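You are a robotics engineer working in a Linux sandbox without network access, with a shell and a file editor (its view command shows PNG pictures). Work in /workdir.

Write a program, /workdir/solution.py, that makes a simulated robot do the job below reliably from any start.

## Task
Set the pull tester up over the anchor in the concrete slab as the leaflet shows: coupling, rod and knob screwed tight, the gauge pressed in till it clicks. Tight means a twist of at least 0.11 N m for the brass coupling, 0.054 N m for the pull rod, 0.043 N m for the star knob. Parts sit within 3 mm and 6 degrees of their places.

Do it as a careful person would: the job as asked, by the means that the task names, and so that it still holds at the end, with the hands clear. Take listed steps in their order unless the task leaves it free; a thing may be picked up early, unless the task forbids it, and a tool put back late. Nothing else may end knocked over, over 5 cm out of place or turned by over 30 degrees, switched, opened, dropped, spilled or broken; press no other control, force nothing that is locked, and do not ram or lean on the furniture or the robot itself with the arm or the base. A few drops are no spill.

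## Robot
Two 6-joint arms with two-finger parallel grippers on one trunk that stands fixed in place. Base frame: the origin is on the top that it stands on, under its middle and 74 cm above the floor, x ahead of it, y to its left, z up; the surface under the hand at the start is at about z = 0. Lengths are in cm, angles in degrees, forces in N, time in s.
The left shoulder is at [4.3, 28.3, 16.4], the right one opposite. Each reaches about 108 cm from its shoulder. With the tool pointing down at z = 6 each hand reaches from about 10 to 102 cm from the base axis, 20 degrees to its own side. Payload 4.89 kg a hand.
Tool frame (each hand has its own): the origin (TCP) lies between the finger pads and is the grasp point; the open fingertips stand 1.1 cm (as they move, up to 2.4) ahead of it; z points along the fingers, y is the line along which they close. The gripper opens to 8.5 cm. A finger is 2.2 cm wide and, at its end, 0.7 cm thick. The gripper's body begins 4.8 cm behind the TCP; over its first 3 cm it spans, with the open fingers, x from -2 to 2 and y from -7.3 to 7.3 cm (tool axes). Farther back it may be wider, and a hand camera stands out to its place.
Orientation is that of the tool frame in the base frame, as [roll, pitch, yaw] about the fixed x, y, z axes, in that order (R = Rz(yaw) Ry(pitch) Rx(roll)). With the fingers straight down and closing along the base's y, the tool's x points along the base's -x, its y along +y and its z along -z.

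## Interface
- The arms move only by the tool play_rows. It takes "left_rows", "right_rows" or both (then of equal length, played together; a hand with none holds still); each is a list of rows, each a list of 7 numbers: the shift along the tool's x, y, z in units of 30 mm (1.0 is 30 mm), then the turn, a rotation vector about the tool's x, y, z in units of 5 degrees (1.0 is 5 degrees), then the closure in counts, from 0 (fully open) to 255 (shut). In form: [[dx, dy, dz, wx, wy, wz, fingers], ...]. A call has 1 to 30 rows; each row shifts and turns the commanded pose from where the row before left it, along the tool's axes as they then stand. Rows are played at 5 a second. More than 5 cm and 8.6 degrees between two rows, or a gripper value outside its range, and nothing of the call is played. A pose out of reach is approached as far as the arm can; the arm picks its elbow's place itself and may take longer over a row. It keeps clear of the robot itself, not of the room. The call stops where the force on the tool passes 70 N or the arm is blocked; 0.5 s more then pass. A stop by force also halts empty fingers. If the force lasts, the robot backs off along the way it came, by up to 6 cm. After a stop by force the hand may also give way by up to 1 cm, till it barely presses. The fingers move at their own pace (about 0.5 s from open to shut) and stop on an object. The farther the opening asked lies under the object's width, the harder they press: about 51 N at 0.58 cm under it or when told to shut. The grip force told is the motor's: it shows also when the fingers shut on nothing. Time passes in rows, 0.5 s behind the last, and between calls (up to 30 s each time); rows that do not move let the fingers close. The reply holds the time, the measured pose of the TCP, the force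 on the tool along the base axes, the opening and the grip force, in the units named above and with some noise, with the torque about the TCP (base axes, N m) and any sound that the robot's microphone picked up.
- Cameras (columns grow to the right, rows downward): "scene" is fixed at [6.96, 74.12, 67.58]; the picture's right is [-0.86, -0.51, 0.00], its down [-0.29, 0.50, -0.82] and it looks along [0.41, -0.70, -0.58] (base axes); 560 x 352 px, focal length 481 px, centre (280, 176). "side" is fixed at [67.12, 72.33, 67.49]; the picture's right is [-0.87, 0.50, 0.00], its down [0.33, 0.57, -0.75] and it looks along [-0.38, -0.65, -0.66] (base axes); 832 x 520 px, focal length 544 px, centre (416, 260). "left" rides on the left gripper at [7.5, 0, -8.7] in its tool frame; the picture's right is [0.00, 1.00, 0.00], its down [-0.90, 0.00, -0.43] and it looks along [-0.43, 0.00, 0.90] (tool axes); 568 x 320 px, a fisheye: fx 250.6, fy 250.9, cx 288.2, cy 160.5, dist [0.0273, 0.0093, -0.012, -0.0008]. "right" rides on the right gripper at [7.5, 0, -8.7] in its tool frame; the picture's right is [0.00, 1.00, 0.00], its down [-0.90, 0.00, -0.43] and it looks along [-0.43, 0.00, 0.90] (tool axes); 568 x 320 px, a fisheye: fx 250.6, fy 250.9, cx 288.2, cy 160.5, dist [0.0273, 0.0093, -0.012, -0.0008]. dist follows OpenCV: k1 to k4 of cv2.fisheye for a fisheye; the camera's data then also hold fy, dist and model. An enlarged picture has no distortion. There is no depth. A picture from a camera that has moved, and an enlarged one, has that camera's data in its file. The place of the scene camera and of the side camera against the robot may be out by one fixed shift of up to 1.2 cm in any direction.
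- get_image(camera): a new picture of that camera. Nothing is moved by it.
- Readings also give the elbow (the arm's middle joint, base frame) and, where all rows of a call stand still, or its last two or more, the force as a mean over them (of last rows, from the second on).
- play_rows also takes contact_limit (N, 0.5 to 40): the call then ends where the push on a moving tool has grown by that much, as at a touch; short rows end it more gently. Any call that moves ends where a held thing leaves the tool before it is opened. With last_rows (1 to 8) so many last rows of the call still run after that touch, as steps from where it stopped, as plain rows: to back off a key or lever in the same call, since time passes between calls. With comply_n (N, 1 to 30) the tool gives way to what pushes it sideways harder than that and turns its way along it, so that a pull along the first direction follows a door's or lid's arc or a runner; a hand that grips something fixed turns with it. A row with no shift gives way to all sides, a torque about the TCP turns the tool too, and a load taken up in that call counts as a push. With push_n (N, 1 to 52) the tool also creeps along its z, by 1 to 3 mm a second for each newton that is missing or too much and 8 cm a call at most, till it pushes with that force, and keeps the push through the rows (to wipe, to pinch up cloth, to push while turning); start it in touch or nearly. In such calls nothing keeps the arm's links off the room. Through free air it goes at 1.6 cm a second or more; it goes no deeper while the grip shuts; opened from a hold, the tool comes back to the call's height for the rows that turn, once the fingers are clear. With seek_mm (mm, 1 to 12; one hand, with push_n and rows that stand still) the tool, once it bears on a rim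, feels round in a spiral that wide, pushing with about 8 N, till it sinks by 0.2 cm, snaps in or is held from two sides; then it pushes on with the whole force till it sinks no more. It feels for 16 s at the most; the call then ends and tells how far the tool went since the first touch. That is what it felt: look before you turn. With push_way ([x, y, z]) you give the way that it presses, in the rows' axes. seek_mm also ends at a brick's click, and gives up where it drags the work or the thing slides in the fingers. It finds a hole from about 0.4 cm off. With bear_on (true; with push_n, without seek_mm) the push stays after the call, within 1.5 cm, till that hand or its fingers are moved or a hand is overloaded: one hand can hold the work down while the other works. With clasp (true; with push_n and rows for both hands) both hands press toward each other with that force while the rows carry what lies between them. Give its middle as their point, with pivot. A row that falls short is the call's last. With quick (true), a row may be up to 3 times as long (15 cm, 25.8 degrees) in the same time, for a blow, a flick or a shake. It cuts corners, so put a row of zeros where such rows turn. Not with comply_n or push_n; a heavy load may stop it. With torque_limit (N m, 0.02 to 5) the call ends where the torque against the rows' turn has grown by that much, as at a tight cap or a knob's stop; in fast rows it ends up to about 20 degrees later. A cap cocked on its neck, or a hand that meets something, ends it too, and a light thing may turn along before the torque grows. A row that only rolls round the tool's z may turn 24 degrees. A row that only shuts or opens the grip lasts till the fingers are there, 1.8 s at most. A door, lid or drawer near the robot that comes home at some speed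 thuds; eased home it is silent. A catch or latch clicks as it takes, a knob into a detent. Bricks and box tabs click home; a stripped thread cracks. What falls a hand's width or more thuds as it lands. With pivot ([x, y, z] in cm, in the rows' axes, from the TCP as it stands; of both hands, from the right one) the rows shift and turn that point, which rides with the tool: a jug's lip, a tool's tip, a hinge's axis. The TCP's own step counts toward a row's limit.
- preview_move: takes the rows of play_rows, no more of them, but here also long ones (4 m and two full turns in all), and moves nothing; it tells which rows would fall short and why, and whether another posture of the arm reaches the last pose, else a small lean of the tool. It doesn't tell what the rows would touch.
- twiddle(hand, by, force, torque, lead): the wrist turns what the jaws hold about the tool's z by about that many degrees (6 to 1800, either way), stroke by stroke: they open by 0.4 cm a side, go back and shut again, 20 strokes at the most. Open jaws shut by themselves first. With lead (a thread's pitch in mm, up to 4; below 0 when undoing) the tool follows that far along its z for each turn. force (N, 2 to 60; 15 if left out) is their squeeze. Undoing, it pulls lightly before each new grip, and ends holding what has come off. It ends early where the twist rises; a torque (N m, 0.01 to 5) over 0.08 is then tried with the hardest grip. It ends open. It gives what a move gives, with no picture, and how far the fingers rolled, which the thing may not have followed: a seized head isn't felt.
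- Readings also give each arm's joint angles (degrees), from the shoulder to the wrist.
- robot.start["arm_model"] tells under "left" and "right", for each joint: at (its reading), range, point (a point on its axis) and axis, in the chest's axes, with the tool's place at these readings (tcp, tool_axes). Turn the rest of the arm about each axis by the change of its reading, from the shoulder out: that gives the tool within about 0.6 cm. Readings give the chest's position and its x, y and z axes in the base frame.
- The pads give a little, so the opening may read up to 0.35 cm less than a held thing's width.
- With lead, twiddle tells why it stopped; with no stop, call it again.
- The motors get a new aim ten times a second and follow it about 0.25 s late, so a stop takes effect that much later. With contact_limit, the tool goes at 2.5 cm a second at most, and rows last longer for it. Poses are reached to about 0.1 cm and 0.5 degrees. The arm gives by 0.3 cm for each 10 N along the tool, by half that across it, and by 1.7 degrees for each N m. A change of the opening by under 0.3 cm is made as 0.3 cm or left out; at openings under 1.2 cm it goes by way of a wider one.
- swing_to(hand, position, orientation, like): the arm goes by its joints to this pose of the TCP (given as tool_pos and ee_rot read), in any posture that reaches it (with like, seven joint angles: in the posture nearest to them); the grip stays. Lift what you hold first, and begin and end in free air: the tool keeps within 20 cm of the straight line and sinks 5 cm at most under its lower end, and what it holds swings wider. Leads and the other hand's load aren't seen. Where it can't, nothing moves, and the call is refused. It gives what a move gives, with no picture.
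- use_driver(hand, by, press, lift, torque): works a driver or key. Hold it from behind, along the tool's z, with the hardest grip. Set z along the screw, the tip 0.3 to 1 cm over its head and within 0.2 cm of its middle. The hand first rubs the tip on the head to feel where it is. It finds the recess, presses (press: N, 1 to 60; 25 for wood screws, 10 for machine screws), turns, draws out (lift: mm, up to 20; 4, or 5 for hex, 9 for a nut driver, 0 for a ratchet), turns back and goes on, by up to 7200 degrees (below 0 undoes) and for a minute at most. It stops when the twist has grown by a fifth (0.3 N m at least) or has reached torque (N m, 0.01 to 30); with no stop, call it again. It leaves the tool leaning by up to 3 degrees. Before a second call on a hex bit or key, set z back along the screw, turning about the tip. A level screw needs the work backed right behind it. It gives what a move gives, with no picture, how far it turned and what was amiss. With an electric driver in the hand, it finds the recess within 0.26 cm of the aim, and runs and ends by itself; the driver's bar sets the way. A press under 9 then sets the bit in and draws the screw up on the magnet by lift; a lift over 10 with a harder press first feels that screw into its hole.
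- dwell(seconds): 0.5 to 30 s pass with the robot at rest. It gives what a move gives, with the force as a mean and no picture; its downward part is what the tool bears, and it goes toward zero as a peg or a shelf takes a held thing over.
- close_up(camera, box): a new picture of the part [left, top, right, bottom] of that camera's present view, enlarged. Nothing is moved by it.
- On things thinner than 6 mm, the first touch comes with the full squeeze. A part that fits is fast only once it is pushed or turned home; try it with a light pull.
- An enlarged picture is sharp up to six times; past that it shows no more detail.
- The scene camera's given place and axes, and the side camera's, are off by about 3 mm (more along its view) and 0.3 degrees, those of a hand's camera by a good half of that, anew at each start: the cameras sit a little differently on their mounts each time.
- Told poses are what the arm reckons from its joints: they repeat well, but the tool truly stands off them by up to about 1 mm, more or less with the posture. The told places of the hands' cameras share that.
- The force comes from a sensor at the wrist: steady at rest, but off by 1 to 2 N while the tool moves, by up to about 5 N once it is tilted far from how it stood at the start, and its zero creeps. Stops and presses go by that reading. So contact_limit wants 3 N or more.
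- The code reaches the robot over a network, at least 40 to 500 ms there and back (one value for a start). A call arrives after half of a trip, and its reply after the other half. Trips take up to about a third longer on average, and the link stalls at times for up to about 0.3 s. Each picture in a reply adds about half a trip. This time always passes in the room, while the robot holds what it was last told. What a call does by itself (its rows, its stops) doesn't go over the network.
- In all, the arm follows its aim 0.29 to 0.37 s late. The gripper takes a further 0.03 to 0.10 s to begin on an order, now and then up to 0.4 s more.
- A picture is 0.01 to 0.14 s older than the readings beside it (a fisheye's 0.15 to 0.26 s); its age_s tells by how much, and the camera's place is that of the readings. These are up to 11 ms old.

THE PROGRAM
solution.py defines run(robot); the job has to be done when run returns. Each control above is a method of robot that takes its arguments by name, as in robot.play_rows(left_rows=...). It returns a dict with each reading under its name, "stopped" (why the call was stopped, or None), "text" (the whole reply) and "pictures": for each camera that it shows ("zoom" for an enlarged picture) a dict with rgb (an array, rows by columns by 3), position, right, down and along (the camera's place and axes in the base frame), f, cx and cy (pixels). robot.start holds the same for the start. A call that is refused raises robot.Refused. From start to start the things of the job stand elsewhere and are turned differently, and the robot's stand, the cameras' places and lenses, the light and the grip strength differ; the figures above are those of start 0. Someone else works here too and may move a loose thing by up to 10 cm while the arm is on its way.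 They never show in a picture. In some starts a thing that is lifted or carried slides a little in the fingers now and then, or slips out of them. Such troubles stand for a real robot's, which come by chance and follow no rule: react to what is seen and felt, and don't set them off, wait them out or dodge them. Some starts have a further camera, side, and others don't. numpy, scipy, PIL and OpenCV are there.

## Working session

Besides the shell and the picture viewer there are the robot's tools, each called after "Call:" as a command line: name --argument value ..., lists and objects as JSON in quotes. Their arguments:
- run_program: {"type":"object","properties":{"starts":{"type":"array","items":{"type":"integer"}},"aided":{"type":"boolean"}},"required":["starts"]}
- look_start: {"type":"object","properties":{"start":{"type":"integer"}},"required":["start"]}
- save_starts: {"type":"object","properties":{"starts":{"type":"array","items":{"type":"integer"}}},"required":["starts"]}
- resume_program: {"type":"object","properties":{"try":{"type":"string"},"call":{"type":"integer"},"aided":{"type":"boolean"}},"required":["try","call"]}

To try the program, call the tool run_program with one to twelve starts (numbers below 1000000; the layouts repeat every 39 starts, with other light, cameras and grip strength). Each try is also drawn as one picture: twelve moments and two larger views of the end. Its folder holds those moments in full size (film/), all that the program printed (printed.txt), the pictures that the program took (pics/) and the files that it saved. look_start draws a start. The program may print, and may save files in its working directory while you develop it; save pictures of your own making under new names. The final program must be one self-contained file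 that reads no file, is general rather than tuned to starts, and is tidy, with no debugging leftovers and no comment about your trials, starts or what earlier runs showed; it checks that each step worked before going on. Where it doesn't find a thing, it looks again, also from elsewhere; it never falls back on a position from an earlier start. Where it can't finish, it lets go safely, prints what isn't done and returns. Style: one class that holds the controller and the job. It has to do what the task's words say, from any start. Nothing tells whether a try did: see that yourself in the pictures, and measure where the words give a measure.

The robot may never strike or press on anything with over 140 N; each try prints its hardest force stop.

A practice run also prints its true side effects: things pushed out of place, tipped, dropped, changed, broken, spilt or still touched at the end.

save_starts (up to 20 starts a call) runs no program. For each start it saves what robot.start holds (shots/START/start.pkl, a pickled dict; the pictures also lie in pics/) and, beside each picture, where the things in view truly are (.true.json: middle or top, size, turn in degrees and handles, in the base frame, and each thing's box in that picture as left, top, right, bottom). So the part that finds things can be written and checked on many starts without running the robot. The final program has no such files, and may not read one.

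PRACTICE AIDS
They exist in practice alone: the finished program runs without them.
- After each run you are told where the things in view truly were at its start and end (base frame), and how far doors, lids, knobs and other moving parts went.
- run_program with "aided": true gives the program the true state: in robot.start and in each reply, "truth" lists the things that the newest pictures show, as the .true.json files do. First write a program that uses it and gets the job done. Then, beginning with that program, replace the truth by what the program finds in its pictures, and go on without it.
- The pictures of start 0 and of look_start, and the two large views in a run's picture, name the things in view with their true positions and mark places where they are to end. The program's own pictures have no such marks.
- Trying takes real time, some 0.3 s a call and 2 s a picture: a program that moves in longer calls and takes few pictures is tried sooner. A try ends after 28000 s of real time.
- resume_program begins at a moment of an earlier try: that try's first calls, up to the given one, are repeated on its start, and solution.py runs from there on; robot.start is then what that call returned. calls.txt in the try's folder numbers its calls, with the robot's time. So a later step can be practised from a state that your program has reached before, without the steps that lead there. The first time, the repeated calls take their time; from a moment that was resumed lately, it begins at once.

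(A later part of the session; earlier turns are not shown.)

```bash
cd /workdir && cat src/d_vision.py src/f_search.py
```

```text
# ------------------------------------------------------------------------------------------ vision

NOTHING = chosen(pack([tube(1, 0, 1)]), slice(0))
FLAT, LEVEL = np.eye(6)[:, [0, 1, 5]], np.eye(6)[:, [0, 1, 2, 5]]


def make_view(picture, pose, blockers):
    """A picture ready for fitting; blockers are the robot's own solids as they stood."""
    light = cv2.GaussianBlur(np.sqrt(picture['rgb'].astype(np.float32) + 12) * 16, (0, 0), 0.8)
    grain = np.median(np.abs(np.diff(light, 2, axis=1))) * 1.5
    return Record(rgb=picture['rgb'], light=light, floor=max(0.35, 1.3 * grain), pose=pose, blockers=blockers,
                  f=picture['f'], centre=np.array([picture['cx'], picture['cy']]) - 0.5,
                  size=np.array(picture['rgb'].shape[1::-1]), maps=None, known=[])


def project(view, points):
    local = (points - view.pose[:3, 3]) @ view.pose[:3, :3]
    depth = np.maximum(local[..., 2:], 0.5)
    return view.f * local[..., :2] / depth + view.centre, depth[..., 0]


def inside(view, pixels, margin=3):
    return np.all((pixels > margin) & (pixels < view.size - 1 - margin), -1)


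def sample(image, pixels):
    flat = pixels.reshape(len(pixels), -1, 2).astype(np.float32)
    values = cv2.remap(image, flat, None, cv2.INTER_LINEAR, borderMode=cv2.BORDER_REPLICATE)
    return values.reshape(pixels.shape[:-1] + image.shape[2:])


def in_the_way(solids, eye, point, radius):
    """The solids that may hide something within the radius of the point."""
    offset, way = solids.pose[:, :3, 3] - eye, point - eye
    nearest = np.clip(offset @ way / (way @ way), 0, 1)[:, None] * way
    return chosen(solids, length(offset - nearest) < radius + length(solids.half))


def outline(shape, pose, view, others=NOTHING, pitch=3.0):
    """The shape's edges as the view should show them, a sample for about every pitch pixels."""
    edges, eye = shape.edges, carry(inverse(pose), view.pose[:3, 3])
    sight = eye - edges.at
    first, second = np.einsum('ij,ij->i', sight, edges.first) > 0, np.einsum('ij,ij->i', sight, edges.second) > 0
    rim, crease = (first != second) & (edges.bend > 0), first & second & (np.abs(edges.bend) > 0.45)
    index = np.nonzero(rim | crease)[0]
    at = carry(pose, edges.at[index])
    pixel, depth = project(view, at)
    way = (project(view, at + 0.01 * edges.way[index] @ pose[:3, :3].T)[0] - pixel) / 0.01
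    span = length(way) * edges.size[index] * np.where(rim[index], 1.0, 0.6 * edges.bend[index] ** 2)
    keep = np.nonzero(np.diff(np.floor(np.cumsum(span) / pitch), prepend=0) > 0)[0]
    whole = np.maximum(span[keep], pitch)
    free = ~hidden(shape.solids, edges.at[index[keep]], eye)
    keep, whole = keep[free], whole[free]
    free = inside(view, pixel[keep]) & ~hidden(others, at[keep], view.pose[:3, 3], 0.08)
    keep = keep[free]
    return Record(at=at[keep], pixel=pixel[keep], depth=depth[keep], across=unit(way[keep])[:, ::-1] * (1, -1),
                  index=index[keep], share=whole[free] / max(whole.sum(), 1e-9))


def find_edges(view, seen, reach):
    """For each sample, the offsets in pixels and the strengths of the picture's edges across it."""
    stride = max(1.0, reach / 12)
    steps = np.arange(-int(reach / stride) - 3, int(reach / stride) + 4) * stride
    along = seen.across[:, ::-1] * (1, -1)
    strip = sample(view.light, seen.pixel[:, None, None] + steps[:, None, None] * seen.across[:, None, None]
                   + np.array([-2, -1, 0, 1, 2])[:, None] * stride * along[:, None, None])
    middle = strip.mean(2)
    slope = np.sqrt(np.mean((middle[:, 2:] - middle[:, :-2]) ** 2, -1)) / 2
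    sideways = np.sqrt(np.mean((strip[:, 1:-1, 3:].mean(2) - strip[:, 1:-1, :2].mean(2)) ** 2, -1)) / 3
    before, peak, after = slope[:, 1:-3], slope[:, 2:-2], slope[:, 3:-1]
    sharp = peak - 0.8 * np.minimum(np.minimum(slope[:, :-4], slope[:, 4:]), np.minimum(before, after))
    found = (peak >= before) & (peak > after) & (peak > 1.5 * sideways[:, 2:-2]) & (sharp > view.floor)
    offset = steps[3:-3] + stride * (after - before) / (2 * np.maximum(2 * peak - before - after, 1e-6))
    return offset, np.where(found, sharp / (sharp + 2.5 * view.floor), 0)


def match(view, seen, reach):
    """Each sample's likeliest edge: its offset in pixels and its strength."""
    offset, strength = find_edges(view, seen, reach)
    best = np.argmax(strength / (1 + (2.5 * offset / reach) ** 2), 1)[:, None]
    return np.take_along_axis(offset, best, 1)[:, 0], np.take_along_axis(strength, best, 1)[:, 0]


def pull(view, seen, centre):
    """How each sample moves across its edge, in pixels, with a shift and a turn about the centre."""
    flat = (seen.pixel - view.centre) / view.f
    local = np.column_stack([seen.across, -dot(seen.across, flat)]) * (view.f / seen.depth)[:, None]
    way = local @ view.pose[:3, :3].T
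    return np.hstack([way, np.cross(seen.at - centre, way)])


def obstacles(view, world, point, radius):
    return in_the_way(joined([world, view.blockers]), view.pose[:3, 3], point, radius)


def fit(shape, pose, views, world=NOTHING, reaches=(0.4, 0.25, 0.15, 0.08, 0.05), freedom=np.eye(6), prior=None):
    """Moves the pose, along the columns of freedom, till the shape's edges lie on those in the views.

    prior, if given, maps a pose to the rows and wanted values of further equations on the step."""
    others = [obstacles(v, world, carry(pose, shape.middle), shape.radius + 1) for v in views]
    for reach in reaches:
        centre = carry(pose, shape.middle)
        rows, gaps, weights, scales = [], [], [], []
        for view, solids in zip(views, others):
            pixels = view.f / length(centre - view.pose[:3, 3])
            seen = outline(shape, pose, view, solids, max(2.0, pixels * min(shape.radius, 5) / 22))
            if len(seen.at):
                gap, strength = match(view, seen, max(2.0, reach * pixels))
                rows.append(pull(view, seen, centre) / pixels)
                gaps.append(gap / pixels)
                weights.append(strength * seen.share * min(1.0, pixels / 30))
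                scales.append(np.full(len(gap), max(0.7 / pixels, 0.35 * reach)))
        if not rows:
            break
        rows, gaps, weights, scales = np.vstack(rows), np.hstack(gaps), np.hstack(weights), np.hstack(scales)
        stiff = np.diag([1, 1, 1] + [shape.radius ** 2 / 2] * 3) * 2e-4
        bias = np.zeros(6)
        if prior:
            more, wanted = prior(pose, centre)
            stiff, bias = stiff + more.T @ more, more.T @ wanted
        step = np.zeros(6)
        for loose in (3, 1.5, 1, 1):
            weighted = rows.T * weights / (1 + ((gaps - rows @ step) / scales / loose) ** 2) ** 2
            step = freedom @ np.linalg.solve(freedom.T @ (weighted @ rows + stiff) @ freedom,
                                             freedom.T @ (weighted @ gaps + bias))
        pose = about(centre, nudge(step)) @ pose
    return pose


def agreement(shape, pose, views, world=NOTHING):
    """The share of the shape's visible edges that the views show, and how many whole views' worth was visible."""
    centre, found, total = carry(pose, shape.middle), 0.0, 0.0
    for view in views:
        pixels = view.f / length(centre - view.pose[:3, 3])
        seen = outline(shape, pose, view, obstacles(view, world, centre, shape.radius),
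                       max(2.0, pixels * min(shape.radius, 5) / 30))
        if len(seen.at):
            slack = max(0.9, 0.035 * pixels)
            offset, strength = find_edges(view, seen, 2.5 * slack)
            found += seen.share @ (np.minimum(1.6 * strength, 1) * np.exp(-0.5 * (offset / slack) ** 2)).max(1)
            total += seen.share.sum()
    return found / (total + 0.02), total


def calibrate(shape, pose, views, world):
    """How far the views agree that the shape is shifted and turned from the pose, and the error of their camera's mount."""
    rows, gaps, centre = [], [], carry(pose, shape.height * Z)
    for view in views:
        seen = fit(shape, pose, [view], world, (0.7, 0.6, 0.5, 0.4, 0.3, 0.25, 0.15, 0.08, 0.05, 0.05), LEVEL)
        axes, trust = view.pose[:3, :3], 1.0 if agreement(shape, seen, [view], world)[0] > 0.5 else 0.1
        rows += [trust * np.hstack([np.eye(3), np.zeros((3, 1)), -axes, np.cross(centre - view.pose[:3, 3], axes.T).T]),
                 trust * 10 * np.hstack([0, 0, 0, 1, 0, 0, 0, -axes[2]])]
        step = step_of(inverse(pose) @ seen)
        gaps += [trust * (seen[:3, 3] - pose[:3, 3]), trust * 10 * step[5]]
    rows, stiff = np.vstack(rows), 0.02 / np.array([9, 9, 0.15, 0.1, 0.2, 0.2, 0.5, 0.003, 0.003, 0.003])
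    found = np.linalg.solve(rows.T @ rows + np.diag(stiff ** 2), rows.T @ np.hstack(gaps))
    return found[:3], math.degrees(found[3]), nudge(found[4:])


def gaze(eyes, point, facings):
    """Tool poses whose camera sees the point from each eye, clear of the fingers, which lie toward the facing."""
    along = unit(point - eyes)
    right = unit(np.cross(facings, along))
    poses = np.tile(np.eye(4), (len(eyes), 1, 1))
    poses[:, :3] = np.stack([right, np.cross(along, right), along, eyes], -1)
    return poses @ turn(X, -13) @ inverse(CAMERA)


def camera_pose(picture):
    return frame(np.array([picture['right'], picture['down'], picture['along']], float).T, picture['position'])


def lens_pixels(picture, local):
    """Where a whole picture, plain or fisheye, shows points given in its camera's frame."""
    angle = np.arctan2(length(local[..., :2]), local[..., 2])
    if 'dist' in picture:
        reach = angle * np.polyval([*picture['dist'][::-1], 1], angle.clip(0, 1.3) ** 2)
    else:
        reach = np.tan(angle.clip(0, 1.5))
    return unit(local[..., :2]) * reach[..., None] * picture['f'] + (picture['cx'], picture['cy'])


def table_corner(pictures):
    """The far right corner of the table, where the walls meet it: the top is bluer than they are."""
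    xs, ys = np.arange(0, 90, 0.5), np.arange(-86, 5, 0.5)
    ground = np.stack(np.meshgrid(xs, ys, [0.0], indexing='ij'), -1)[:, :, 0]
    steps = np.zeros((2, len(xs), len(ys)))
    for picture in pictures:
        pixels = lens_pixels(picture, carry(inverse(camera_pose(picture)), ground))
        colour = np.log(sample(picture['rgb'].astype(np.float32), pixels) + 8)
        shown = np.all((pixels > 0) & (pixels < picture['rgb'].shape[1::-1]), -1) & (colour.max(-1) > 3.5)
        blue = np.where(shown, colour[..., 2] - colour[..., 0], np.nan)
        for axis in (0, 1):
            steps[axis] += np.nan_to_num(np.roll(blue, 2, axis) - np.roll(blue, -2, axis)).clip(-0.3, 0.3)
    score = steps[0, :, ::-1].cumsum(1)[:, ::-1] - steps[1].cumsum(0)
    score = np.where(((xs > 55) & (xs < 86))[:, None] & (ys > -83) & (ys < -47), score, -np.inf)
    far, right = np.unravel_index(np.argmax(score), score.shape)
    return xs[far], ys[right]


# ------------------------------------------------------------------------------------------ search

SLANTS = 8
CELL = 6
SKY = 500.0
# Each colour's warmth, greenness and lightness against the table top's, and how far they stray.
TINTS = np.array([((0.16, 0, -0.05), (0.13, 0.05, 0.7)), ((1.35, 0.3, -0.65), (0.55, 0.14, 0.8)),
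                  ((1.15, -0.05, -0.5), (0.35, 0.05, 0.7)), ((-0.33, -0.02, -0.7), (0.16, 0.05, 0.6)),
                  ((0.2, 0, -1.15), (0.2, 0.06, 0.45)), ((0.25, 0, 0.25), (0.11, 0.04, 0.5)),
                  ((0.76, 0.05, -0.3), (0.16, 0.04, 0.7)), ((0.33, 0.01, -0.2), (0.11, 0.04, 0.6))], np.float32)


def stencils(shape):
    """For each line of sight, a few points of the shape's outline and of its faces."""
    if shape.stencils is None:
        rows, faces = [], shape.faces
        for sight in SIGHTS:
            eye = shape.middle + 50 * sight
            view = Record(pose=shift(eye) @ aligned(Z, -sight), f=600, centre=np.full(2, 999), size=np.full(2, 1999))
            seen = outline(shape, np.eye(4), view, pitch=1.0)
            shown = (faces.normal @ sight).clip(0) * ~hidden(shape.solids, faces.at, eye) + 1e-9
            edge, face = (np.searchsorted(np.cumsum(odds), (np.arange(count) + 0.5) / count * odds.sum())
                          for odds, count in ((seen.share, 40), (shown, 16)))
            rows.append((np.vstack([seen.at[edge], faces.at[face]]), shape.edges.way[seen.index[edge]], faces.colour[face]))
        at, way, colour = map(np.array, zip(*rows))
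        shape.stencils = Record(at=at.astype(np.float32), way=way.astype(np.float32), colour=colour)
    return shape.stencils


def edge_maps(view):
    """How surely an edge runs through each pixel, in each of the slants."""
    u, v = np.meshgrid(*[np.arange(-5, 6, dtype=np.float32)] * 2)
    slopes = []
    for c, s, _ in (heading(180 * k / SLANTS) for k in range(SLANTS)):
        along, across = u * c + v * s, v * c - u * s
        kernel = across * np.exp(-along ** 2 / 10 - across ** 2)
        slopes.append(np.sqrt(cv2.transform(cv2.filter2D(view.light, -1, kernel / np.sum(kernel * across)) ** 2, np.ones((1, 3)) / 3)))
    sharp = np.array([slope - 1.2 * slopes[k - SLANTS // 2] - 0.9 * cv2.GaussianBlur(slope, (0, 0), 3.0)
                      for k, slope in enumerate(slopes)]) - 0.3 * view.floor
    return sharp.clip(0) / (sharp.clip(0) + 1.2 * view.floor)


def table_points(view):
    """Where the rays through a coarse grid of the view's pixels meet the table top."""
    pixels = np.stack(np.meshgrid(*(np.arange(CELL / 2, side + CELL / 2, CELL) for side in view.size)), -1)
    rays = np.dstack([(pixels - view.centre) / view.f, np.ones(pixels.shape[:2])]) @ view.pose[:3, :3].T
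    depth = view.pose[2, 3] / np.maximum(-rays[..., 2], 0.1)
    return view.pose[:3, 3] + depth[..., None] * rays, depth


def study(view, things):
    """Readies the view's maps for a search among what the known things leave unexplained."""
    eye, (ground, depth) = view.pose[:3, 3], table_points(view)

    def blot(solids):
        solids = in_the_way(solids, eye, ground[len(ground) // 2, len(ground) // 2], length(ground[0, 0] - ground[-1, -1]) / 2)
        view.depth = np.minimum(view.depth, depth * (1 - cover(solids, ground.reshape(-1, 3), eye).reshape(depth.shape)))

    if view.maps is None:
        view.depth, view.levels = depth, {}
        blot(view.blockers)
        logs = np.log(cv2.resize(view.rgb, tuple(view.size // 2), interpolation=cv2.INTER_AREA).astype(np.float32) + 6)
        tint = logs @ np.array([[1, -0.5, 1 / 3], [0, 1, 1 / 3], [-1, -0.5, 1 / 3]], np.float32)
        coarse = cv2.resize(tint, depth.shape[::-1], interpolation=cv2.INTER_AREA)
        bare = coarse[view.depth >= np.minimum(depth, np.median(view.depth / depth) * depth)]
        tint -= np.median(bare[np.abs(bare[:, 0] - np.percentile(bare[:, 0], 20)) < 0.1], 0)
        colours = [1 / (1 + dot((tint - mean) / stray, (tint - mean) / stray) ** 2 / 4) for mean, stray in TINTS]
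        view.maps = np.vstack([halved(edge_maps(view), np.maximum), colours]).astype(np.float32)
    for thing in things:
        if not any(thing.pose is pose for pose in view.known):
            view.known.append(thing.pose)
            view.levels = {}
            blot(placed(thing.shape.solids, thing.pose))
            seen, keep = outline(thing.shape, thing.pose, view, pitch=1.5), np.ones(view.maps.shape[1:], np.float32)
            for pixel, along, away in zip(seen.pixel / 2, seen.across[:, ::-1] * (1, -1), seen.depth):
                ends = np.round([pixel + side * along * 0.15 * view.f / away / 2 for side in (1, -1)]).astype(int).tolist()
                cv2.line(keep, *ends, 0.3, max(2, round(0.12 * view.f / away)))
            view.maps[:SLANTS] *= keep


def halved(maps, merge):
    maps = maps[:, :maps.shape[1] // 2 * 2, :maps.shape[2] // 2 * 2]
    return merge(merge(maps[:, ::2, ::2], maps[:, 1::2, ::2]), merge(maps[:, ::2, 1::2], maps[:, 1::2, 1::2]))


def blurred(view, level):
    """The view's maps in cells of 2 ** level pixels; an edge counts by what it has over the clutter round it."""
    if level not in view.levels:
        edges, colours = view.maps[:SLANTS], view.maps[SLANTS:]
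        for _ in range(level - 1):
            edges, colours = halved(edges, np.maximum), halved(colours, np.add) / 4
        edges = [np.maximum(edge, 1.5 * cv2.GaussianBlur(edge, (0, 0), 0.8)).clip(0, 1) for edge in edges]
        clutter = cv2.GaussianBlur(np.mean(edges, 0), (0, 0), 2.0)
        view.levels[level] = np.vstack([edges - clutter, 0.7 * colours])
    return view.levels[level]


def glance(shape, poses, views, blur):
    """How well the views show the shape's edges and colours at each pose, give or take the blur."""
    stencil, found, weight = stencils(shape), np.zeros(len(poses)), np.zeros(len(poses))
    centres, count = poses[:, :3, :3] @ shape.middle + poses[:, :3, 3], stencil.way.shape[1]
    shares = np.repeat([0.7 / count, 0.3 / stencil.colour.shape[1]], [count, stencil.colour.shape[1]]).astype(np.float32)
    for view in views:
        pixels, depth = project(view, centres)
        near = np.nonzero(inside(view, pixels, -0.5 * shape.radius * view.f / depth[:, None]))[0]
        for some in np.array_split(near, len(near) // 4000 + 1) if len(near) else ():
            level = int(np.clip(round(math.log2(blur * view.f / np.median(depth[near]))), 1, 5))
            maps = blurred(view, level)
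            local = (inverse(view.pose) @ poses[some]).astype(np.float32)
            sights = ((view.pose[:3, 3] - centres[some])[:, None] @ poses[some, :3, :3])[:, 0]
            index, axes = np.argmax(sights @ SIGHTS.T, 1), local[:, :3, :3]
            x, y, z = (axes @ stencil.at[index].transpose(0, 2, 1) + local[:, :3, 3:]).transpose(1, 0, 2)
            a, b, c = (axes @ stencil.way[index].transpose(0, 2, 1)).transpose(1, 0, 2)
            x, y = x / z, y / z
            slant = np.rint(np.arctan2(b - y[:, :count] * c, a - x[:, :count] * c) * (SLANTS / np.pi)).astype(int) % SLANTS
            u, v = (np.floor(t * view.f + float(middle) + 0.5).astype(int) for t, middle in zip((x, y), view.centre))
            shown = (u >= 0) & (v >= 0) & (u >> level < maps.shape[2]) & (v >> level < maps.shape[1])
            u, v = u * shown, v * shown
            shown &= z < view.depth[v // CELL, u // CELL] + 1.0
            found[some] += (maps[np.hstack([slant, SLANTS + stencil.colour[index]]), v >> level, u >> level] * shown) @ shares
            weight[some] += shown @ shares
    return found / (weight + 0.4)


def relief(things, on_parts=False):
    """The height that a part can lie at, as a function of places; where none can lie, it is out of all sight."""
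    tops = [(shift(ROOT * (1, side, 0)), (7.7, 0), SKY) for side in (1, -1)] + [(np.eye(4), (5.3, 0), SKY)]
    for thing in things:
        if thing.kind == 'leaflet':
            tops.append((thing.pose, (9.9, 21.2), SKY))
        elif thing.kind in BASES or on_parts and thing.pose[2, 2] > 0.98:
            solids = placed(thing.shape.solids, thing.pose)
            tops += [(pose, half, pose[2, 3] + half[2]) for pose, half in zip(solids.pose, solids.half)
                     if min(half[0], half[1] or half[0]) > (2 if thing.kind in BASES else 1.1)]

    def height(points):
        found = np.zeros(points.shape[:-1])
        for pose, half, top in tops:
            x, y = np.moveaxis(np.abs((points[..., :2] - pose[:2, 3]) @ pose[:2, :2]), -1, 0)
            found = np.maximum(found, top * ((x < half[0] - 0.3) & (y < half[1] - 0.3) if half[1]
                                             else np.hypot(x, y) < half[0] - 0.3))
        return found
    return height


def resting(shape, axes, spots, height):
    """Poses with these axes and their middles over the spots, lowered till they rest."""
    poses = np.tile(np.eye(4), (len(axes), 1, 1))
    poses[:, :3, :3], poses[:, :2, 3] = axes, spots[:, :2] - axes[:, :2] @ shape.middle
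    points = spread(poses, shape.corners)
    poses[:, 2, 3] = (height(points) - points[..., 2]).max(1)
    return poses


def leaders(scores, spots, radius, count, each=1):
    """Indices of the best scores, at most so many in each of so many neighbourhoods."""
    order, best = np.argsort(-scores), []
    while len(order) and len(best) < count:
        near = length(spots[order, :2] - spots[order[0], :2]) < radius
        best.append(order[near][:each])
        order = order[~near]
    return np.concatenate(best)


def search(shape, views, spots, height, random, tumbled=False, count=8):
    """The likeliest poses of the shape, with its middle near one of the spots, and their scores."""
    coarse = 1.3 if shape.radius > 9 else min(0.67, shape.radius / 6)
    apart = max(2.0, 0.5 * shape.radius)

    def trial(axes, spots, blur):
        poses = resting(shape, axes, spots, height)
        return Record(pose=poses, spot=spots, score=glance(shape, poses, views, blur))

    def fittest(pool, young):
        return chosen(pool, pool.score.reshape(-1, young).argmax(1) + np.arange(0, len(pool.score), young))

    def rolled(count, widths):
        return Rotation.from_rotvec(random.normal(size=(count, 3)) * np.radians(widths)).as_matrix()

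    def around(spots, repeats, width):
        return np.repeat(spots, repeats, 0) + random.uniform(-width, width, (len(spots) * repeats, 3)) * (1, 1, 0)

    def shaken(pool, blur, width, slide=0.0, young=40):
        axes, spots = np.repeat(pool.pose[:, :3, :3], young, 0), around(pool.spot, young, width + slide)
        free = (axes[:, 2:, 2] < 0.9999) | (Z > 0)
        axes = rolled(len(axes), math.degrees(width / shape.radius) * free) @ axes
        axes[::young], spots[::young] = pool.pose[:, :3, :3], pool.spot
        return fittest(trial(axes, spots, blur), young)

    def spun(pool, blur):
        spins = np.array([turn(Z, angle) for angle in range(0, max(shape.period, 1), 5)])
        poses = (pool.pose[:, None] @ spins).reshape(-1, 4, 4)
        return fittest(trial(poses[:, :3, :3], spread(poses, shape.middle[None])[:, 0], blur), len(spins))

    first = trial(rolled(len(spots), (0, 0, 999)), spots, coarse)
    seeds, pools = spots[leaders(first.score, spots, apart, 2 * count)], []
    for lean, repeats in ((0, 60 + 8 * shape.period), (15, 1500), (120, 1500))[:3 if tumbled else 1]:
        spots = around(seeds, repeats, min((0.6 if lean else 0.3) * shape.radius, 2.5))
        pool = trial(rolled(len(spots), (lean, lean, 0)) @ rolled(len(spots), (0, 0, 999)), spots, coarse)
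        pools.append(chosen(pool, leaders(pool.score, spots, apart, count, 4)))
    pool = shaken(shaken(joined(pools), coarse, coarse), coarse / 2, 0.7 * coarse)
    pool = shaken(pool, coarse, 0.0, 0.4 * shape.radius, 160)
    pool = spun(shaken(shaken(pool, coarse / 2, 0.7 * coarse), coarse / 2, 0.4 * coarse), coarse / 2)
    pool = shaken(shaken(pool, 0.17, 0.25 * coarse), 0.17, 0.07)
    return chosen(pool, np.argsort(-pool.score))


def variants(shape, pose, views, random, count=4000):
    """The few poses near this one, turned about its axis, higher or lower, that the views bear out best."""
    steps = np.tile(np.eye(4), (count, 1, 1))
    steps[:, :3, :3] = Rotation.from_euler('zxy', random.normal(size=(count, 3)) * (180, 3, 3), degrees=True).as_matrix()
    steps[:, :3, 3] = random.normal(size=(count, 3)) * (0.15, 0.15, 1.0)
    return (pose @ steps)[np.argsort(-glance(shape, pose @ steps, views, 0.25))[:3]]
```

```bash
cd /workdir && cat src/e_arms.py src/g_grasps.py
```

```text
# -------------------------------------------------------------------------------------------- arms

HANDS = ('right', 'left')
OTHER = dict(zip(HANDS, HANDS[::-1]))
MIRROR = {'right': np.eye(4), 'left': np.diag([1.0, -1.0, 1.0, 1.0])}
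ROOT = np.array([6.0, -42.0, 16.4])
UPPER, FORE, ASIDE, WRIST, REACH = 42.5, 39.2, 13.4, 10.0, 24.2
LIMITS = np.array([[-160, -88, 12, -60, 18, -168], [160, 105, 157, 265, 162, 168]], float)
LINK_RADII = (6.5, 5.6, 6.4, 4.6, 4.6, 4.6, 4.5)
LINK_BALLS = (4, 9, 4, 10, 4, 4, 4)
CAMERA = frame(np.array([[0, 1, 0], [-0.903, 0, -0.43], [-0.43, 0, 0.903]]).T, (7.5, 0, -8.7))
DOWN = turn(Y, 180)
OPEN = 8.5


def forward(hand, joints):
    """The tool's poses, and the two ends of each link, for rows of joint angles."""
    a = np.radians(np.atleast_2d(joints)).T[:, :, None]
    out = np.cos(a[0]) * X + np.sin(a[0]) * Y
    side = np.cross(Z, out)
    pitch = a[1] + a[2] - a[3] + np.pi / 2
    upper, fore, link, square = (np.sin(t) * out + np.cos(t) * Z for t in (a[1], a[1] + a[2], pitch, pitch + np.pi / 2))
    z = square * np.sin(a[4]) + side * np.cos(a[4])
    x = -link * np.cos(a[5]) - np.cross(z, link) * np.sin(a[5])
    elbow = ROOT + UPPER * upper
    first = elbow + FORE * fore
    second = first + ASIDE * side
    third = second + WRIST * link
    tools = np.tile(np.eye(4), (len(z), 1, 1))
    tools[:, :3] = np.stack([x, np.cross(z, x), z, third + REACH * z], -1)
    links = np.array([(ROOT + 0 * side, ROOT + 15.5 * side), (ROOT + 13.8 * side, elbow + 13.8 * side),
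                      (elbow + 15.5 * side, elbow - side), (elbow + 0.7 * side, first + 0.7 * side),
                      (first - 1.5 * side, second), (second - 1.5 * link, third), (third - 1.5 * z, third + 8 * z)])
    return MIRROR[hand] @ tools @ MIRROR[hand], links.transpose(2, 0, 1, 3) @ MIRROR[hand][:3, :3]


def solve(hand, tools):
    """Joint angles for each tool pose, with the elbow up; NaN where there are none."""
    tools = MIRROR[hand] @ np.reshape(tools, (-1, 4, 4)) @ MIRROR[hand]
    x, z = tools[:, :3, 0], tools[:, :3, 2]
    wrist = tools[:, :3, 3] - REACH * z - ROOT
    with np.errstate(invalid='ignore', divide='ignore'):
        swing = np.arctan2(wrist[:, 1], wrist[:, 0]) - np.arcsin(ASIDE / np.hypot(wrist[:, 0], wrist[:, 1]))
        out = np.cos(swing)[:, None] * X + np.sin(swing)[:, None] * Y
        pitch = np.arctan2(dot(z, out), z[:, 2]) % (2 * np.pi) - np.pi / 2
        link = np.sin(pitch)[:, None] * out + np.cos(pitch)[:, None] * Z
        r, h = dot(wrist, out) - WRIST * np.sin(pitch), wrist[:, 2] - WRIST * np.cos(pitch)
        elbow = np.arccos((r * r + h * h - UPPER ** 2 - FORE ** 2) / (2 * UPPER * FORE))
        lift = np.arctan2(r, h) - np.arctan2(FORE * np.sin(elbow), UPPER + FORE * np.cos(elbow))
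        joints = np.degrees(np.stack([swing, lift, elbow, lift + elbow + np.pi / 2 - pitch,
                                      np.arccos(dot(z, np.cross(Z, out))),
                                      np.arctan2(-dot(x, np.cross(z, link)), -dot(x, link))], -1))
    joints[:, 0] = wrapped(joints[:, 0])
    joints[~np.all((joints >= LIMITS[0]) & (joints <= LIMITS[1]), 1)] = np.nan
    return joints


def fingertip(width):
    """How far the fingertips stand ahead of the TCP at this opening."""
    return min(2.35, math.sqrt(5.7 ** 2 - (width / 2 - 0.5) ** 2) - 3.24)


def finger_solids(width):
    half, tip = width / 2, fingertip(width)
    spans = [(1.1, (half, half + 0.7), (tip - 3.75, tip)), (0.75, (half + 0.7, half + 1.35), (tip - 4.4, tip - 0.65)),
             (1.9, (half + 0.2, half + 1.5), (tip - 5.0, tip - 3.7)), (1.35, (half + 1.5, half + 3.25), (tip - 5.6, tip - 4.3)),
             (2.0, (2.2, max(half + 3.25, 6.8)), (-9.2, tip - 5.6))]
    return [block((-x, x), side * np.array(ys), zs) for x, ys, zs in spans for side in (1, -1)] + [
        block((-1.9, 1.9), (-2.2, 2.2), (-9.2, -4.85))]


def hand_solids(width):
    return finger_solids(width) + [tube(3.8, -15, -8.6), block((-5.5, -3), (-1.7, 1.7), (-12.2, -8.3)),
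                                   block((3.5, 9.9), (-1.3, 1.3), (-11.8, -8.0))]


def skin(solids):
    """Points that cover the surfaces of the solids, closer on the thin ones."""
    points = []
    for pose, half, hole in solids:
        box = np.array([half[0], half[1] or half[0], half[2]])
        spacing = np.clip(1.3 * box.min(), 0.55, 1.6)
        grid = np.stack(np.meshgrid(*(np.linspace(-1, 1, math.ceil(2 * h / spacing) + 1) for h in box)), -1).reshape(-1, 3)
        grid = grid[np.abs(grid).max(1) > 0.999]
        if not half[1]:
            grid[:, :2] = unit(grid[:, :2]) * np.abs(grid[:, :2]).max(1, keepdims=True)
            grid = grid[length(grid[:, :2]) * box[0] >= hole]
        points.append(carry(pose, grid * box))
    return np.vstack(points)


@functools.lru_cache
def hand_skin(tenths):
    return skin(hand_solids(tenths / 10))


@functools.lru_cache
def hand_corners(tenths):
    return hand_skin(tenths)[np.unique(np.argmax(hand_skin(tenths) @ SIGHTS.T, 0))]


def rod_between(start, end, radius):
    pose = shift((start + end) / 2) @ aligned(Z, end - start)
    return pose, (radius, 0.0, length(end - start) / 2 + 0.7 * radius), 0.0


def link_solids(hand, joints):
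    return pack([rod_between(*ends, radius) for ends, radius in zip(forward(hand, joints)[1][0], LINK_RADII)])


def link_balls(links):
    """Centres (row, ball, xyz) and radii of balls that fill the links."""
    centres = [links[:, i, :1] + np.linspace(0, 1, n)[:, None] * (links[:, i, 1:] - links[:, i, :1])
               for i, n in enumerate(LINK_BALLS)]
    return np.concatenate(centres, 1), np.repeat(LINK_RADII, LINK_BALLS)


def gaps(bodies, points, radii=0.0, horizon=3.0):
    """For each row of points, the least gap to any of the bodies, up to the horizon."""
    flat, radii = points.reshape(-1, 3), np.broadcast_to(radii, points.shape[:-1]).ravel()
    least, pad = np.full(len(flat), horizon), horizon + radii.max()
    for solids in bodies:
        extent = (np.abs(solids.pose[:, :3, :3]) @ np.where(solids.half > 0, solids.half, solids.half[:, :1])[..., None])[..., 0]
        low, high = (solids.pose[:, :3, 3] - extent).min(0) - pad, (solids.pose[:, :3, 3] + extent).max(0) + pad
        near = np.nonzero((flat[:, 2] < high[2]) & (flat[:, 0] > low[0]) & (flat[:, 0] < high[0])
                          & (flat[:, 1] > low[1]) & (flat[:, 1] < high[1]))[0]
        least[near] = np.minimum(least[near], distance(solids, flat[near]) - radii[near])
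    return least.reshape(len(points), -1).min(1)


def spread(poses, points):
    """The points as each of the poses carries them."""
    return points @ poses[:, :3, :3].transpose(0, 2, 1) + poses[:, None, :3, 3]


def line(start, end, step=4.0):
    """Poses from start (left out) to end, a row apart."""
    way = step_of(inverse(start) @ end)
    count = max(1, math.ceil(max(length(way[:3]) / step, math.degrees(length(way[3:])) / (2 * step))))
    return np.array([start @ nudge(way * (i + 1) / count) for i in range(count)])


def sweep(hand, corners):
    """Joint angles along straight lines through the corners (the first left out), a row apart."""
    rows = []
    for start, end in zip(corners, corners[1:]):
        tools = forward(hand, np.linspace(start, end, 21))[0]
        steps = np.linalg.inv(tools[:-1]) @ tools[1:]
        turns = np.degrees(Rotation.from_matrix(steps[:, :3, :3]).magnitude())
        effort = np.cumsum(np.hstack([0, np.maximum(length(steps[:, :3, 3]) / 4.4, turns / 7.8)
                                      .clip(np.abs(end - start).max() / 200 + 1e-6)]))
        shares = np.interp(np.linspace(0, effort[-1], math.ceil(effort[-1]) + 1)[1:], effort, np.linspace(0, 1, 21))
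        rows.append(start + shares[:, None] * (end - start))
    return np.vstack(rows)


FIXTURES = [pack([tube(7.7, 0, 10.5, 0, ROOT[:2] * (1, side)), tube(6.3, 10, 23.5, 0, ROOT[:2] * (1, side))]) for side in (1, -1)] + [
    pack([tube(5.3, 0, 8.2), block((-12, 6.8), (-2.8, 2.8), (7.8, 11.7))]),
    pack([rod_between(np.array(a, float), np.array(b, float), 2.6)
          for a, b in (((0, 0, 11), (-19, 0, 75)), ((-19, 0, 75), (0, 0, 105)))])]
# The window sill and what may stand on the next bench, from the table's far right corner.
FURNITURE = pack([block((-7, 0), (111, 200), (12, 22)), block((-95, 0), (135, 200), (0, 22))])


# ------------------------------------------------------------------------------------------ grasps

LEANS = (0, 180, *(side * lean for lean in (10, 20, 32, 45, 58, 72, 90, 110, 130, 155) for side in (1, -1)))
DEPTHS = (0.1, 0.25, 0.4, 0.6, 0.85, 1.15, 1.5)
SPINS = np.array([turn(Z, angle) for angle in range(0, 360, 15)])


def grasps(shape):
    """The ways to take the shape: poses of the tool in its frame, and what speaks against each.

    The fingers close across the shape's axis, straight from its top at a lean of 0, or else on its two ends."""
    found = []

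    def add(poses, **facts):
        found.append(Record(pose=poses, **{key: np.full(len(poses), value) for key, value in dict(facts, family=len(found)).items()}))

    if shape.grasps is None:
        for rank, (width, low, high, spins) in enumerate(shape.holds):
            band, span, tip = np.linspace(low, high, 31)[:, None] * Z, high - low, fingertip(width)
            levels = np.linspace(low, high, 2 * math.ceil(span / 2.8) + 1)[1::2]
            turns = np.array([turn(Z, spin) for spin in spins])
            for lean, level, depth, aside in itertools.product(LEANS, levels, DEPTHS, (0, 0.5, -0.5)):
                pose = shift(0, 0, level) @ turn(Y, lean) @ shift(aside, 0, tip - depth) @ DOWN
                x, _, z = carry(inverse(pose), band).T
                bite = span * np.mean((np.abs(x) < 1.0) & (z < tip - 0.1) & (z > tip - 3.6))
                if bite > 0.4 * min(span, 1.6):
                    cost = (3 * max(0, 1 - bite / min(span, 2.2)) + 0.8 * (lean != 0) + abs(lean) / 60 + 1.6 * abs(aside)
                            + 0.2 * abs(depth - min(span / 2 + 0.25, 1.2)) + 1.5 * rank)
                    add(turns @ pose, width=width, lean=abs(lean), straight=not (lean or aside), cost=cost)
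        for side, depth in itertools.product((90, -90), DEPTHS[2:6] if 3 < shape.height < 7 else ()):
            pose = shift(0, 0, shape.height / 2) @ turn(X, side) @ shift(0, 0, fingertip(shape.height) - depth) @ DOWN
            add(SPINS @ pose, width=shape.height, lean=150, straight=False, cost=4.5 - depth)
        shape.grasps = joined(found)
    return shape.grasps


def tightness(gap):
    """What speaks against passing something by this gap."""
    return np.where(gap > 0, 14 * np.maximum(0.5 - gap, 0) ** 2, np.inf)


def receding(pose, way, steps):
    return np.array([shift(way * step) @ pose for step in steps])
```

```bash
cd /workdir && cat src/m_motion.py
```

```text
# --------------------------------------------------------------------------------------------- job

PARKS = np.array([(swing, lift, lift + 90 + bend, 90 + 2 * lift + bend, 90, 0) for swing in (0, 30, -25, 60, 90)
                  for lift, bend in ((-20, 0), (-5, -40))], float)
ROOMY = 2.0
PATIENCE = 12000
OVER_ALL, OVER_PARTS, OVER_TABLE = 29.0, 12.0, 8.0
SURE, SEEN = 0.62, 0.45
BERTHS = dict(rod=shift(ROD_HOLE, 1.8), washer=shift(PEG, 2.3))
REVERSIBLE = ('bearing', 'washer')
PLAIN = (*REVERSIBLE, 'coupling', 'leg')
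SPARES, SLIGHT = (1.3, 0.8), 0.9
STEPS_OUT = np.array([0, 0.25, 0.8, 1.5, 2.5, 3.7, 5, 6.5, 8, 10, 12, 14, 16, 18, 20])

# In the leaflet's order: each part's height in its seat, and how far over that it first meets it and may come to rest.
SEATS = dict(coupling=(6.8, 1.1, 0.95), rod=(9.2, 1.1, 1.6), leg=(7.0, 1.45, 0.4), bridge=(12.45, 7.4, 0.3),
             cell=(14.62, 5.25, 0.4), bearing=(17.42, 2.45, 0.7), washer=(18.52, 1.35, 0.7), knob=(18.85, 1.1, 1.5),
             gauge=(15.8, 1.3, 1.0))
TWISTS = dict(coupling=0.22, rod=0.12, knob=0.1)
PITCH, FIRST_TURN = 0.175, 150


def place_of(poses, costs=0.0, entry=0.0, slack=0.6, above=0.0, twist=0):
    """Where a thing may be put: it is let go at most above over one of the poses, or screwed on by the twist first."""
    return Record(poses=poses, costs=costs, entry=entry, slack=slack, above=above, twist=twist)


def closure_for(width):
    return int(np.clip(round(255 * (1 - (width - 0.05) / OPEN)), 0, 255))


def clicked(reply):
    return any(sound in line for line in reply['text'].splitlines() if 'heard' in line for sound in ('snap', 'click'))


def middle_of(thing):
    return carry(thing.pose, thing.shape.middle)


def name_of(thing):
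    return thing.kind.replace('_', ' ')


class PullTesterJob:
    def __init__(self, robot):
        self.robot, self.state = robot, robot.start
        self.shapes = build_models()
        self.random = np.random.default_rng(0)
        self.things = [Record(kind=kind, shape=self.shapes[kind], pose=None, last=None, fast=False, deliveries=0)
                       for kind in (*BASES, 'leaflet', *PARTS)]
        self.slab, self.rod_holder = self.things[:2]
        self.offset = dict.fromkeys(HANDS, np.zeros(3))
        self.closure = dict.fromkeys(HANDS, 0)
        self.load = dict.fromkeys(HANDS)
        self.mount = dict.fromkeys(HANDS, np.eye(4))
        self.trail = {hand: [self.joints(hand)] for hand in HANDS}
        far, right = table_corner([robot.start['pictures'][camera] for camera in ('scene', *HANDS)])
        self.floor = OVER_ALL
        self.active = 'right'
        self.aim, self.failures = None, []
        self.room = np.array([[-28.0, right - 0.5, 0.0], [far + 0.5, 75.0, 130.0]])

    # ------------------------------------------------------------------------------------ readings

    def tool(self, hand):
        axes = Rotation.from_euler('xyz', self.state[hand + '_ee_rot'], degrees=True).as_matrix()
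        return frame(axes, self.state[hand + '_tool_pos'] + self.offset[hand])

    def joints(self, hand):
        return np.delete(np.array(self.state[hand + '_joint angles'], float), 2)

    def width(self, hand):
        return float(np.clip(self.state[hand + '_width'], 0, OPEN))

    def force(self, hand):
        return np.array(self.state.get(hand + '_mean force', self.state[hand + '_force']), float)

    # ----------------------------------------------------------------------------------- clearance

    def known(self, without=()):
        apart = [id(thing) for thing in (*without, *self.load.values())]
        return [thing for thing in self.things if id(thing) not in apart and thing.pose is not None]

    def bodies(self, without=()):
        return [placed(thing.shape.solids, thing.pose) for thing in self.known(without)]

    def world(self, without=()):
        return joined([NOTHING, *self.bodies(without)])

    def arm_bodies(self, hand, joints=None):
        joints = self.joints(hand) if joints is None else joints
        tool, load = forward(hand, joints)[0][0], self.load[hand]
        return [link_solids(hand, joints), placed(pack(hand_solids(self.width(hand))), tool)] + (
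            [placed(load.shape.solids, tool @ load.grip)] if load else [])

    def hand_points(self, hand):
        points, load = hand_skin(round(10 * self.width(hand))), self.load[hand]
        return np.vstack([points, carry(load.grip, load.shape.hull)]) if load else points

    def corner(self):
        """The table's far right corner."""
        return np.array([self.room[1, 0], self.room[0, 1], 0.0])

    def room_gaps(self, points, radii=0.0):
        walls = (np.minimum(points - self.room[0], self.room[1] - points).min(-1) - radii).min(1)
        return np.minimum(walls, gaps([placed(FURNITURE, shift(self.corner()))], points, radii, 16.0))

    def hand_gaps(self, tools, points, without=(), horizon=3.0):
        points = spread(tools, points)
        return np.min([gaps(self.bodies(without) + FIXTURES, points, 0.0, horizon), self.room_gaps(points),
                       points[..., 2].min(1) - self.floor], 0)

    def link_gaps(self, hand, joints, width=OPEN):
        """What the links keep from the things and the room, and the arm from the robot's body, beyond the least they need."""
        tools, links = forward(hand, joints)
        balls, radii = link_balls(links)
        around = np.minimum(gaps(self.bodies(), balls[:, 3:], radii[3:], 6.5) - 3, self.room_gaps(balls[:, 3:], radii[3:]) - 1)
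        fixtures = [solids for index, solids in enumerate(FIXTURES) if index != HANDS.index(hand)]
        grip = spread(tools, hand_corners(round(10 * width)))
        own = length(grip[:, :, None] - balls[:, None, :27]) - radii[:27] - np.repeat([1.8, 3.1], [4, 23])
        folded = length(balls[:, 27:, None] - balls[:, None, :13]) - radii[27:, None] - radii[:13]
        body = np.min([gaps(fixtures, balls[:, 3:], radii[3:], 4.0) - 2.5, gaps(FIXTURES[:2], grip) - 1.7,
                       own.min((1, 2)), folded.min((1, 2)) - 2], 0)
        return np.minimum(around, 4 * body)

    def arms_gaps(self, hand, joints, other=None):
        """What this arm keeps from the other, beyond the least it needs."""
        tools, links = forward(hand, joints)
        bodies = self.arm_bodies(OTHER[hand], other)
        return np.minimum(gaps(bodies, *link_balls(links), 12.0),
                          gaps(bodies, spread(tools, self.hand_points(hand)[::4]), 0.0, 12.0)) - 2.5

    def clearance(self, hand, joints, alone=False):
        least = np.minimum(self.link_gaps(hand, joints), self.hand_gaps(forward(hand, joints)[0], self.hand_points(hand)))
        return least if alone else np.minimum(least, self.arms_gaps(hand, joints))

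    # -------------------------------------------------------------------------------------- motion

    def play(self, hand, poses, still=2, **options):
        """Plays a row to each pose and then the still rows; returns why it stopped early, if it did."""
        poses, rows = [self.tool(hand), *poses], []
        for before, after in zip(poses, poses[1:]):
            step = step_of(inverse(before) @ after)
            rows.append([*(step[:3] / 3).tolist(), *(np.degrees(step[3:]) / 5).tolist(), self.closure[hand]])
        rows += [[0] * 6 + [self.closure[hand]]] * still
        for first in range(0, len(rows), 30):
            self.state = self.robot.play_rows(**{hand + '_rows': rows[first:first + 30]}, **options)
            if self.state['stopped']:
                return self.state['stopped']
        return None

    def glide(self, hand, pose, step=3.0, **options):
        return self.play(hand, line(self.tool(hand), pose, step), **options)

    def push(self, hand, force, **options):
        """Pushes straight down, allowing for the arm giving twice as much along the tool as across it."""
        self.play(hand, [], 5, push_n=force, push_way=unit(-self.tool(hand)[2, :3] * (1, 1, 2)).tolist(), **options)

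    def set_fingers(self, hand, width):
        self.closure[hand] = closure_for(width)
        self.play(hand, [], 2)
        return self.width(hand)

    def route(self, hand, goal):
        """Postures that lead clear of everything to the goal, picked from earlier and random ones; None if none do."""
        start = self.joints(hand)
        ends = forward(hand, [start, goal])[0]
        margins = np.minimum(self.clearance(hand, [start, goal]), ROOMY) - 0.2

        def free(rows):
            away = length(forward(hand, rows)[0][:, None, :3, 3] - ends[:, :3, 3])
            return self.clearance(hand, rows) >= np.minimum((margins + 0.1 * away).min(1), ROOMY - 0.2)

        def clear(a, b):
            rows = np.linspace(a, b, 2 * len(sweep(hand, [a, b])) + 1)
            return all(free(rows[first::4]).all() for first in (2, 0, 1, 3) if first < len(rows))

        if clear(start, goal):
            return [start, goal]
        shifts = [rise * Z + aside * self.random.normal(size=3) for aside in (0, 3, 5, 7) for rise in (5, 10, 16, 22, 29)]
        spreads = self.random.uniform(0.2, 1, (90, 1)) * self.random.normal((0, -12, -12, -12, 0, 0), (30, 20, 30, 25, 10, 25), (90, 6))
        vias = np.vstack([solve(hand, [shift(by) @ ends for by in shifts]), np.linspace(start, goal, 90) + spreads,
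                          self.trail[hand][-14:]])
        vias = vias[np.all((vias >= LIMITS[0]) & (vias <= LIMITS[1]), 1)]
        nodes = np.vstack([start, goal, vias[free(vias)]])
        places = forward(hand, nodes)[0][:, :3, 3]
        swings, heights = np.abs(nodes[:, None] - nodes).max(2), places[:, None, 2] + places[:, 2]
        costs = (length(places[:, None] - places) + swings / 5) * (1 + heights / 100) + (swings / 30) ** 2 + 2
        passed = set()
        for _ in range(400):
            onward, path = dijkstra(costs, indices=1, return_predecessors=True)[1], [0]
            while path[-1] != 1:
                path.append(onward[path[-1]])
                if path[-1] < 0:
                    return None
            for a, b in zip(path, path[1:]):
                if (a, b) not in passed and not clear(nodes[a], nodes[b]):
                    costs[a, b] = costs[b, a] = np.inf
                    break
                passed.add((a, b))
            else:
                return list(nodes[path])
        return None

    def follow(self, hand, rows):
        tools = forward(hand, rows)[0]
        stopped = self.play(hand, tools)
        miss = step_of(inverse(tools[-1]) @ self.tool(hand))
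        if self.load[hand] and not self.holds(hand):
            raise RuntimeError(f'the {name_of(self.load[hand])} slipped out of the fingers')
        if stopped or length(miss[:3]) > 0.6 or length(miss[3:]) > 0.04:
            raise RuntimeError(f'the {hand} arm did not get where it was sent')

    def go(self, hand, goal):
        """Takes the arm to these joint angles if there is a free way, and says whether there was."""
        corners = self.route(hand, goal) if self.clearance(hand, goal)[0] > 0 else None
        if corners:
            self.trail[hand] += corners[1:]
            self.follow(hand, sweep(hand, corners))
        return bool(corners)

    def make_way(self, hand, needed, sights):
        """Parks the other arm where it leaves this one room for the needed joint angles, and hides none of the sights."""
        other, eye = OTHER[hand], (forward(hand, needed[-1])[0][0] @ CAMERA)[:3, 3]

        def room(park):
            return min(self.arms_gaps(hand, needed, park).min(), 9) - 4 * hidden(link_solids(other, park), sights, eye, -2).any()

        now = room(self.joints(other))
        if now < 7:
            parks = [park for park in PARKS if self.clearance(other, park)[0] > 1 and room(park) > now + 1]
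            any(self.go(other, park) for park in sorted(parks, key=room, reverse=True)[:3])

    def travel(self, hand, pose, then=(), sights=np.zeros((0, 3)), insist=True):
        """Takes the tool to the pose; then names further poses that the other arm must leave room for."""
        goal, further = solve(hand, pose)[0], solve(hand, then)
        if np.isnan(goal).any() or np.isnan(further).any():
            raise RuntimeError(f'a place is out of the {hand} arm\'s reach')
        for untangle in (False, True)[:1 + insist]:
            for arm in (hand, OTHER[hand], hand) * untangle:
                any(self.go(arm, park) for park in PARKS[:2])
            self.make_way(hand, np.vstack([np.linspace(self.joints(hand), goal, 6), further]), sights)
            if self.arms_gaps(hand, np.vstack([goal, further])).min() > 0 and self.go(hand, goal):
                self.active = hand
                return
        raise RuntimeError(f'the {hand} arm has no free way')

    # ------------------------------------------------------------------------------------- looking

    def blockers(self, hand):
        """The robot's solids that may stand in the view of this hand's camera."""
        return joined([placed(pack(finger_solids(self.width(hand) - 0.1)), self.tool(hand)), *FIXTURES,
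                       chosen(link_solids(hand, self.joints(hand)), slice(4)), *self.arm_bodies(OTHER[hand])])

    def snap(self, hand, point, radius):
        """An enlarged picture, by this hand's camera, of what lies within the radius of the point."""
        lens = self.robot.start['pictures'][hand]
        local = carry(inverse(self.tool(hand) @ CAMERA), point)
        middle = lens_pixels(lens, local)
        half = np.clip(lens['f'] * math.atan2(radius, length(local)), 47, 150)
        middle = np.clip(middle, half, np.array(lens['rgb'].shape[1::-1]) - half)
        box = np.round(np.hstack([middle - half, middle + half])).astype(int).tolist()
        picture = self.robot.close_up(camera=hand, box=box)['pictures']['zoom']
        view = make_view(picture, self.tool(hand) @ CAMERA @ self.mount[hand], self.blockers(hand))
        view.hand, view.tool = hand, self.tool(hand)
        return view

    def behold(self, point, radius, away, slant, hands=HANDS, unlike=(), facing=None, thing=None):
        """A picture of the point from about that far away and that slant, and not from where the unlike ones are."""
        rays = np.array([Z] + [unit(Z + math.tan(math.radians(ring)) * heading(angle))
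                               for ring in (9, 18, 27, 36, 46) for angle in range(0, 360, 30)])
        eyes = np.vstack([point + rays * away * scale for scale in (1, 1.35)])
        costs = np.repeat([0, 2.0], len(rays)) + np.tile(np.abs(np.degrees(np.arccos(rays[:, 2])) - slant) / 9, 2)
        for view in unlike:
            costs += 12 * np.maximum(0.65 - length(unit(eyes - point) - unit(view.pose[:3, 3] - point)), 0)
        marks = carry(thing.pose, thing.shape.hull[::len(thing.shape.hull) // 16 + 1]) if thing else point[None]
        world = joined(self.bodies([thing]) + FIXTURES)
        world = world if thing else chosen(world, distances(world, marks)[:, 0] > 0.8)
        costs += 7 * np.array([hidden(world, marks, eye).mean() for eye in eyes])
        facings = np.tile([heading(angle) for angle in range(0, 360, 30)], (len(eyes), 1))
        eyes, costs = np.repeat(eyes, 12, 0), np.repeat(costs, 12)
        tools = gaze(eyes, point, facings)
        costs += 3 * (1 + tools[:, 2, 2]) + (0 if facing is None else 8 * (1 - facings @ facing))
        options = []
        for hand in hands:
            joints = solve(hand, tools)
            effort = costs + np.abs(joints - self.joints(hand)).max(1) / 70 + 1.5 * (hand != self.active)
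            options += [(effort[i], hand, i, joints[i]) for i in np.nonzero(~np.isnan(effort))[0]]
        failures = 0
        for _, hand, index, joints in sorted(options, key=lambda option: option[:3]):
            if (hidden(chosen(link_solids(hand, joints), slice(4)), point[None], eyes[index], -1.5)[0]
                    or self.link_gaps(hand, joints)[0] < 1 or self.clearance(hand, joints, alone=True)[0] < ROOMY):
                continue
            try:
                self.travel(hand, tools[index], sights=point[None], insist=failures == 3)
                return self.snap(hand, point, radius)
            except RuntimeError:
                failures += 1
                if failures == 4:
                    break
        return None
```

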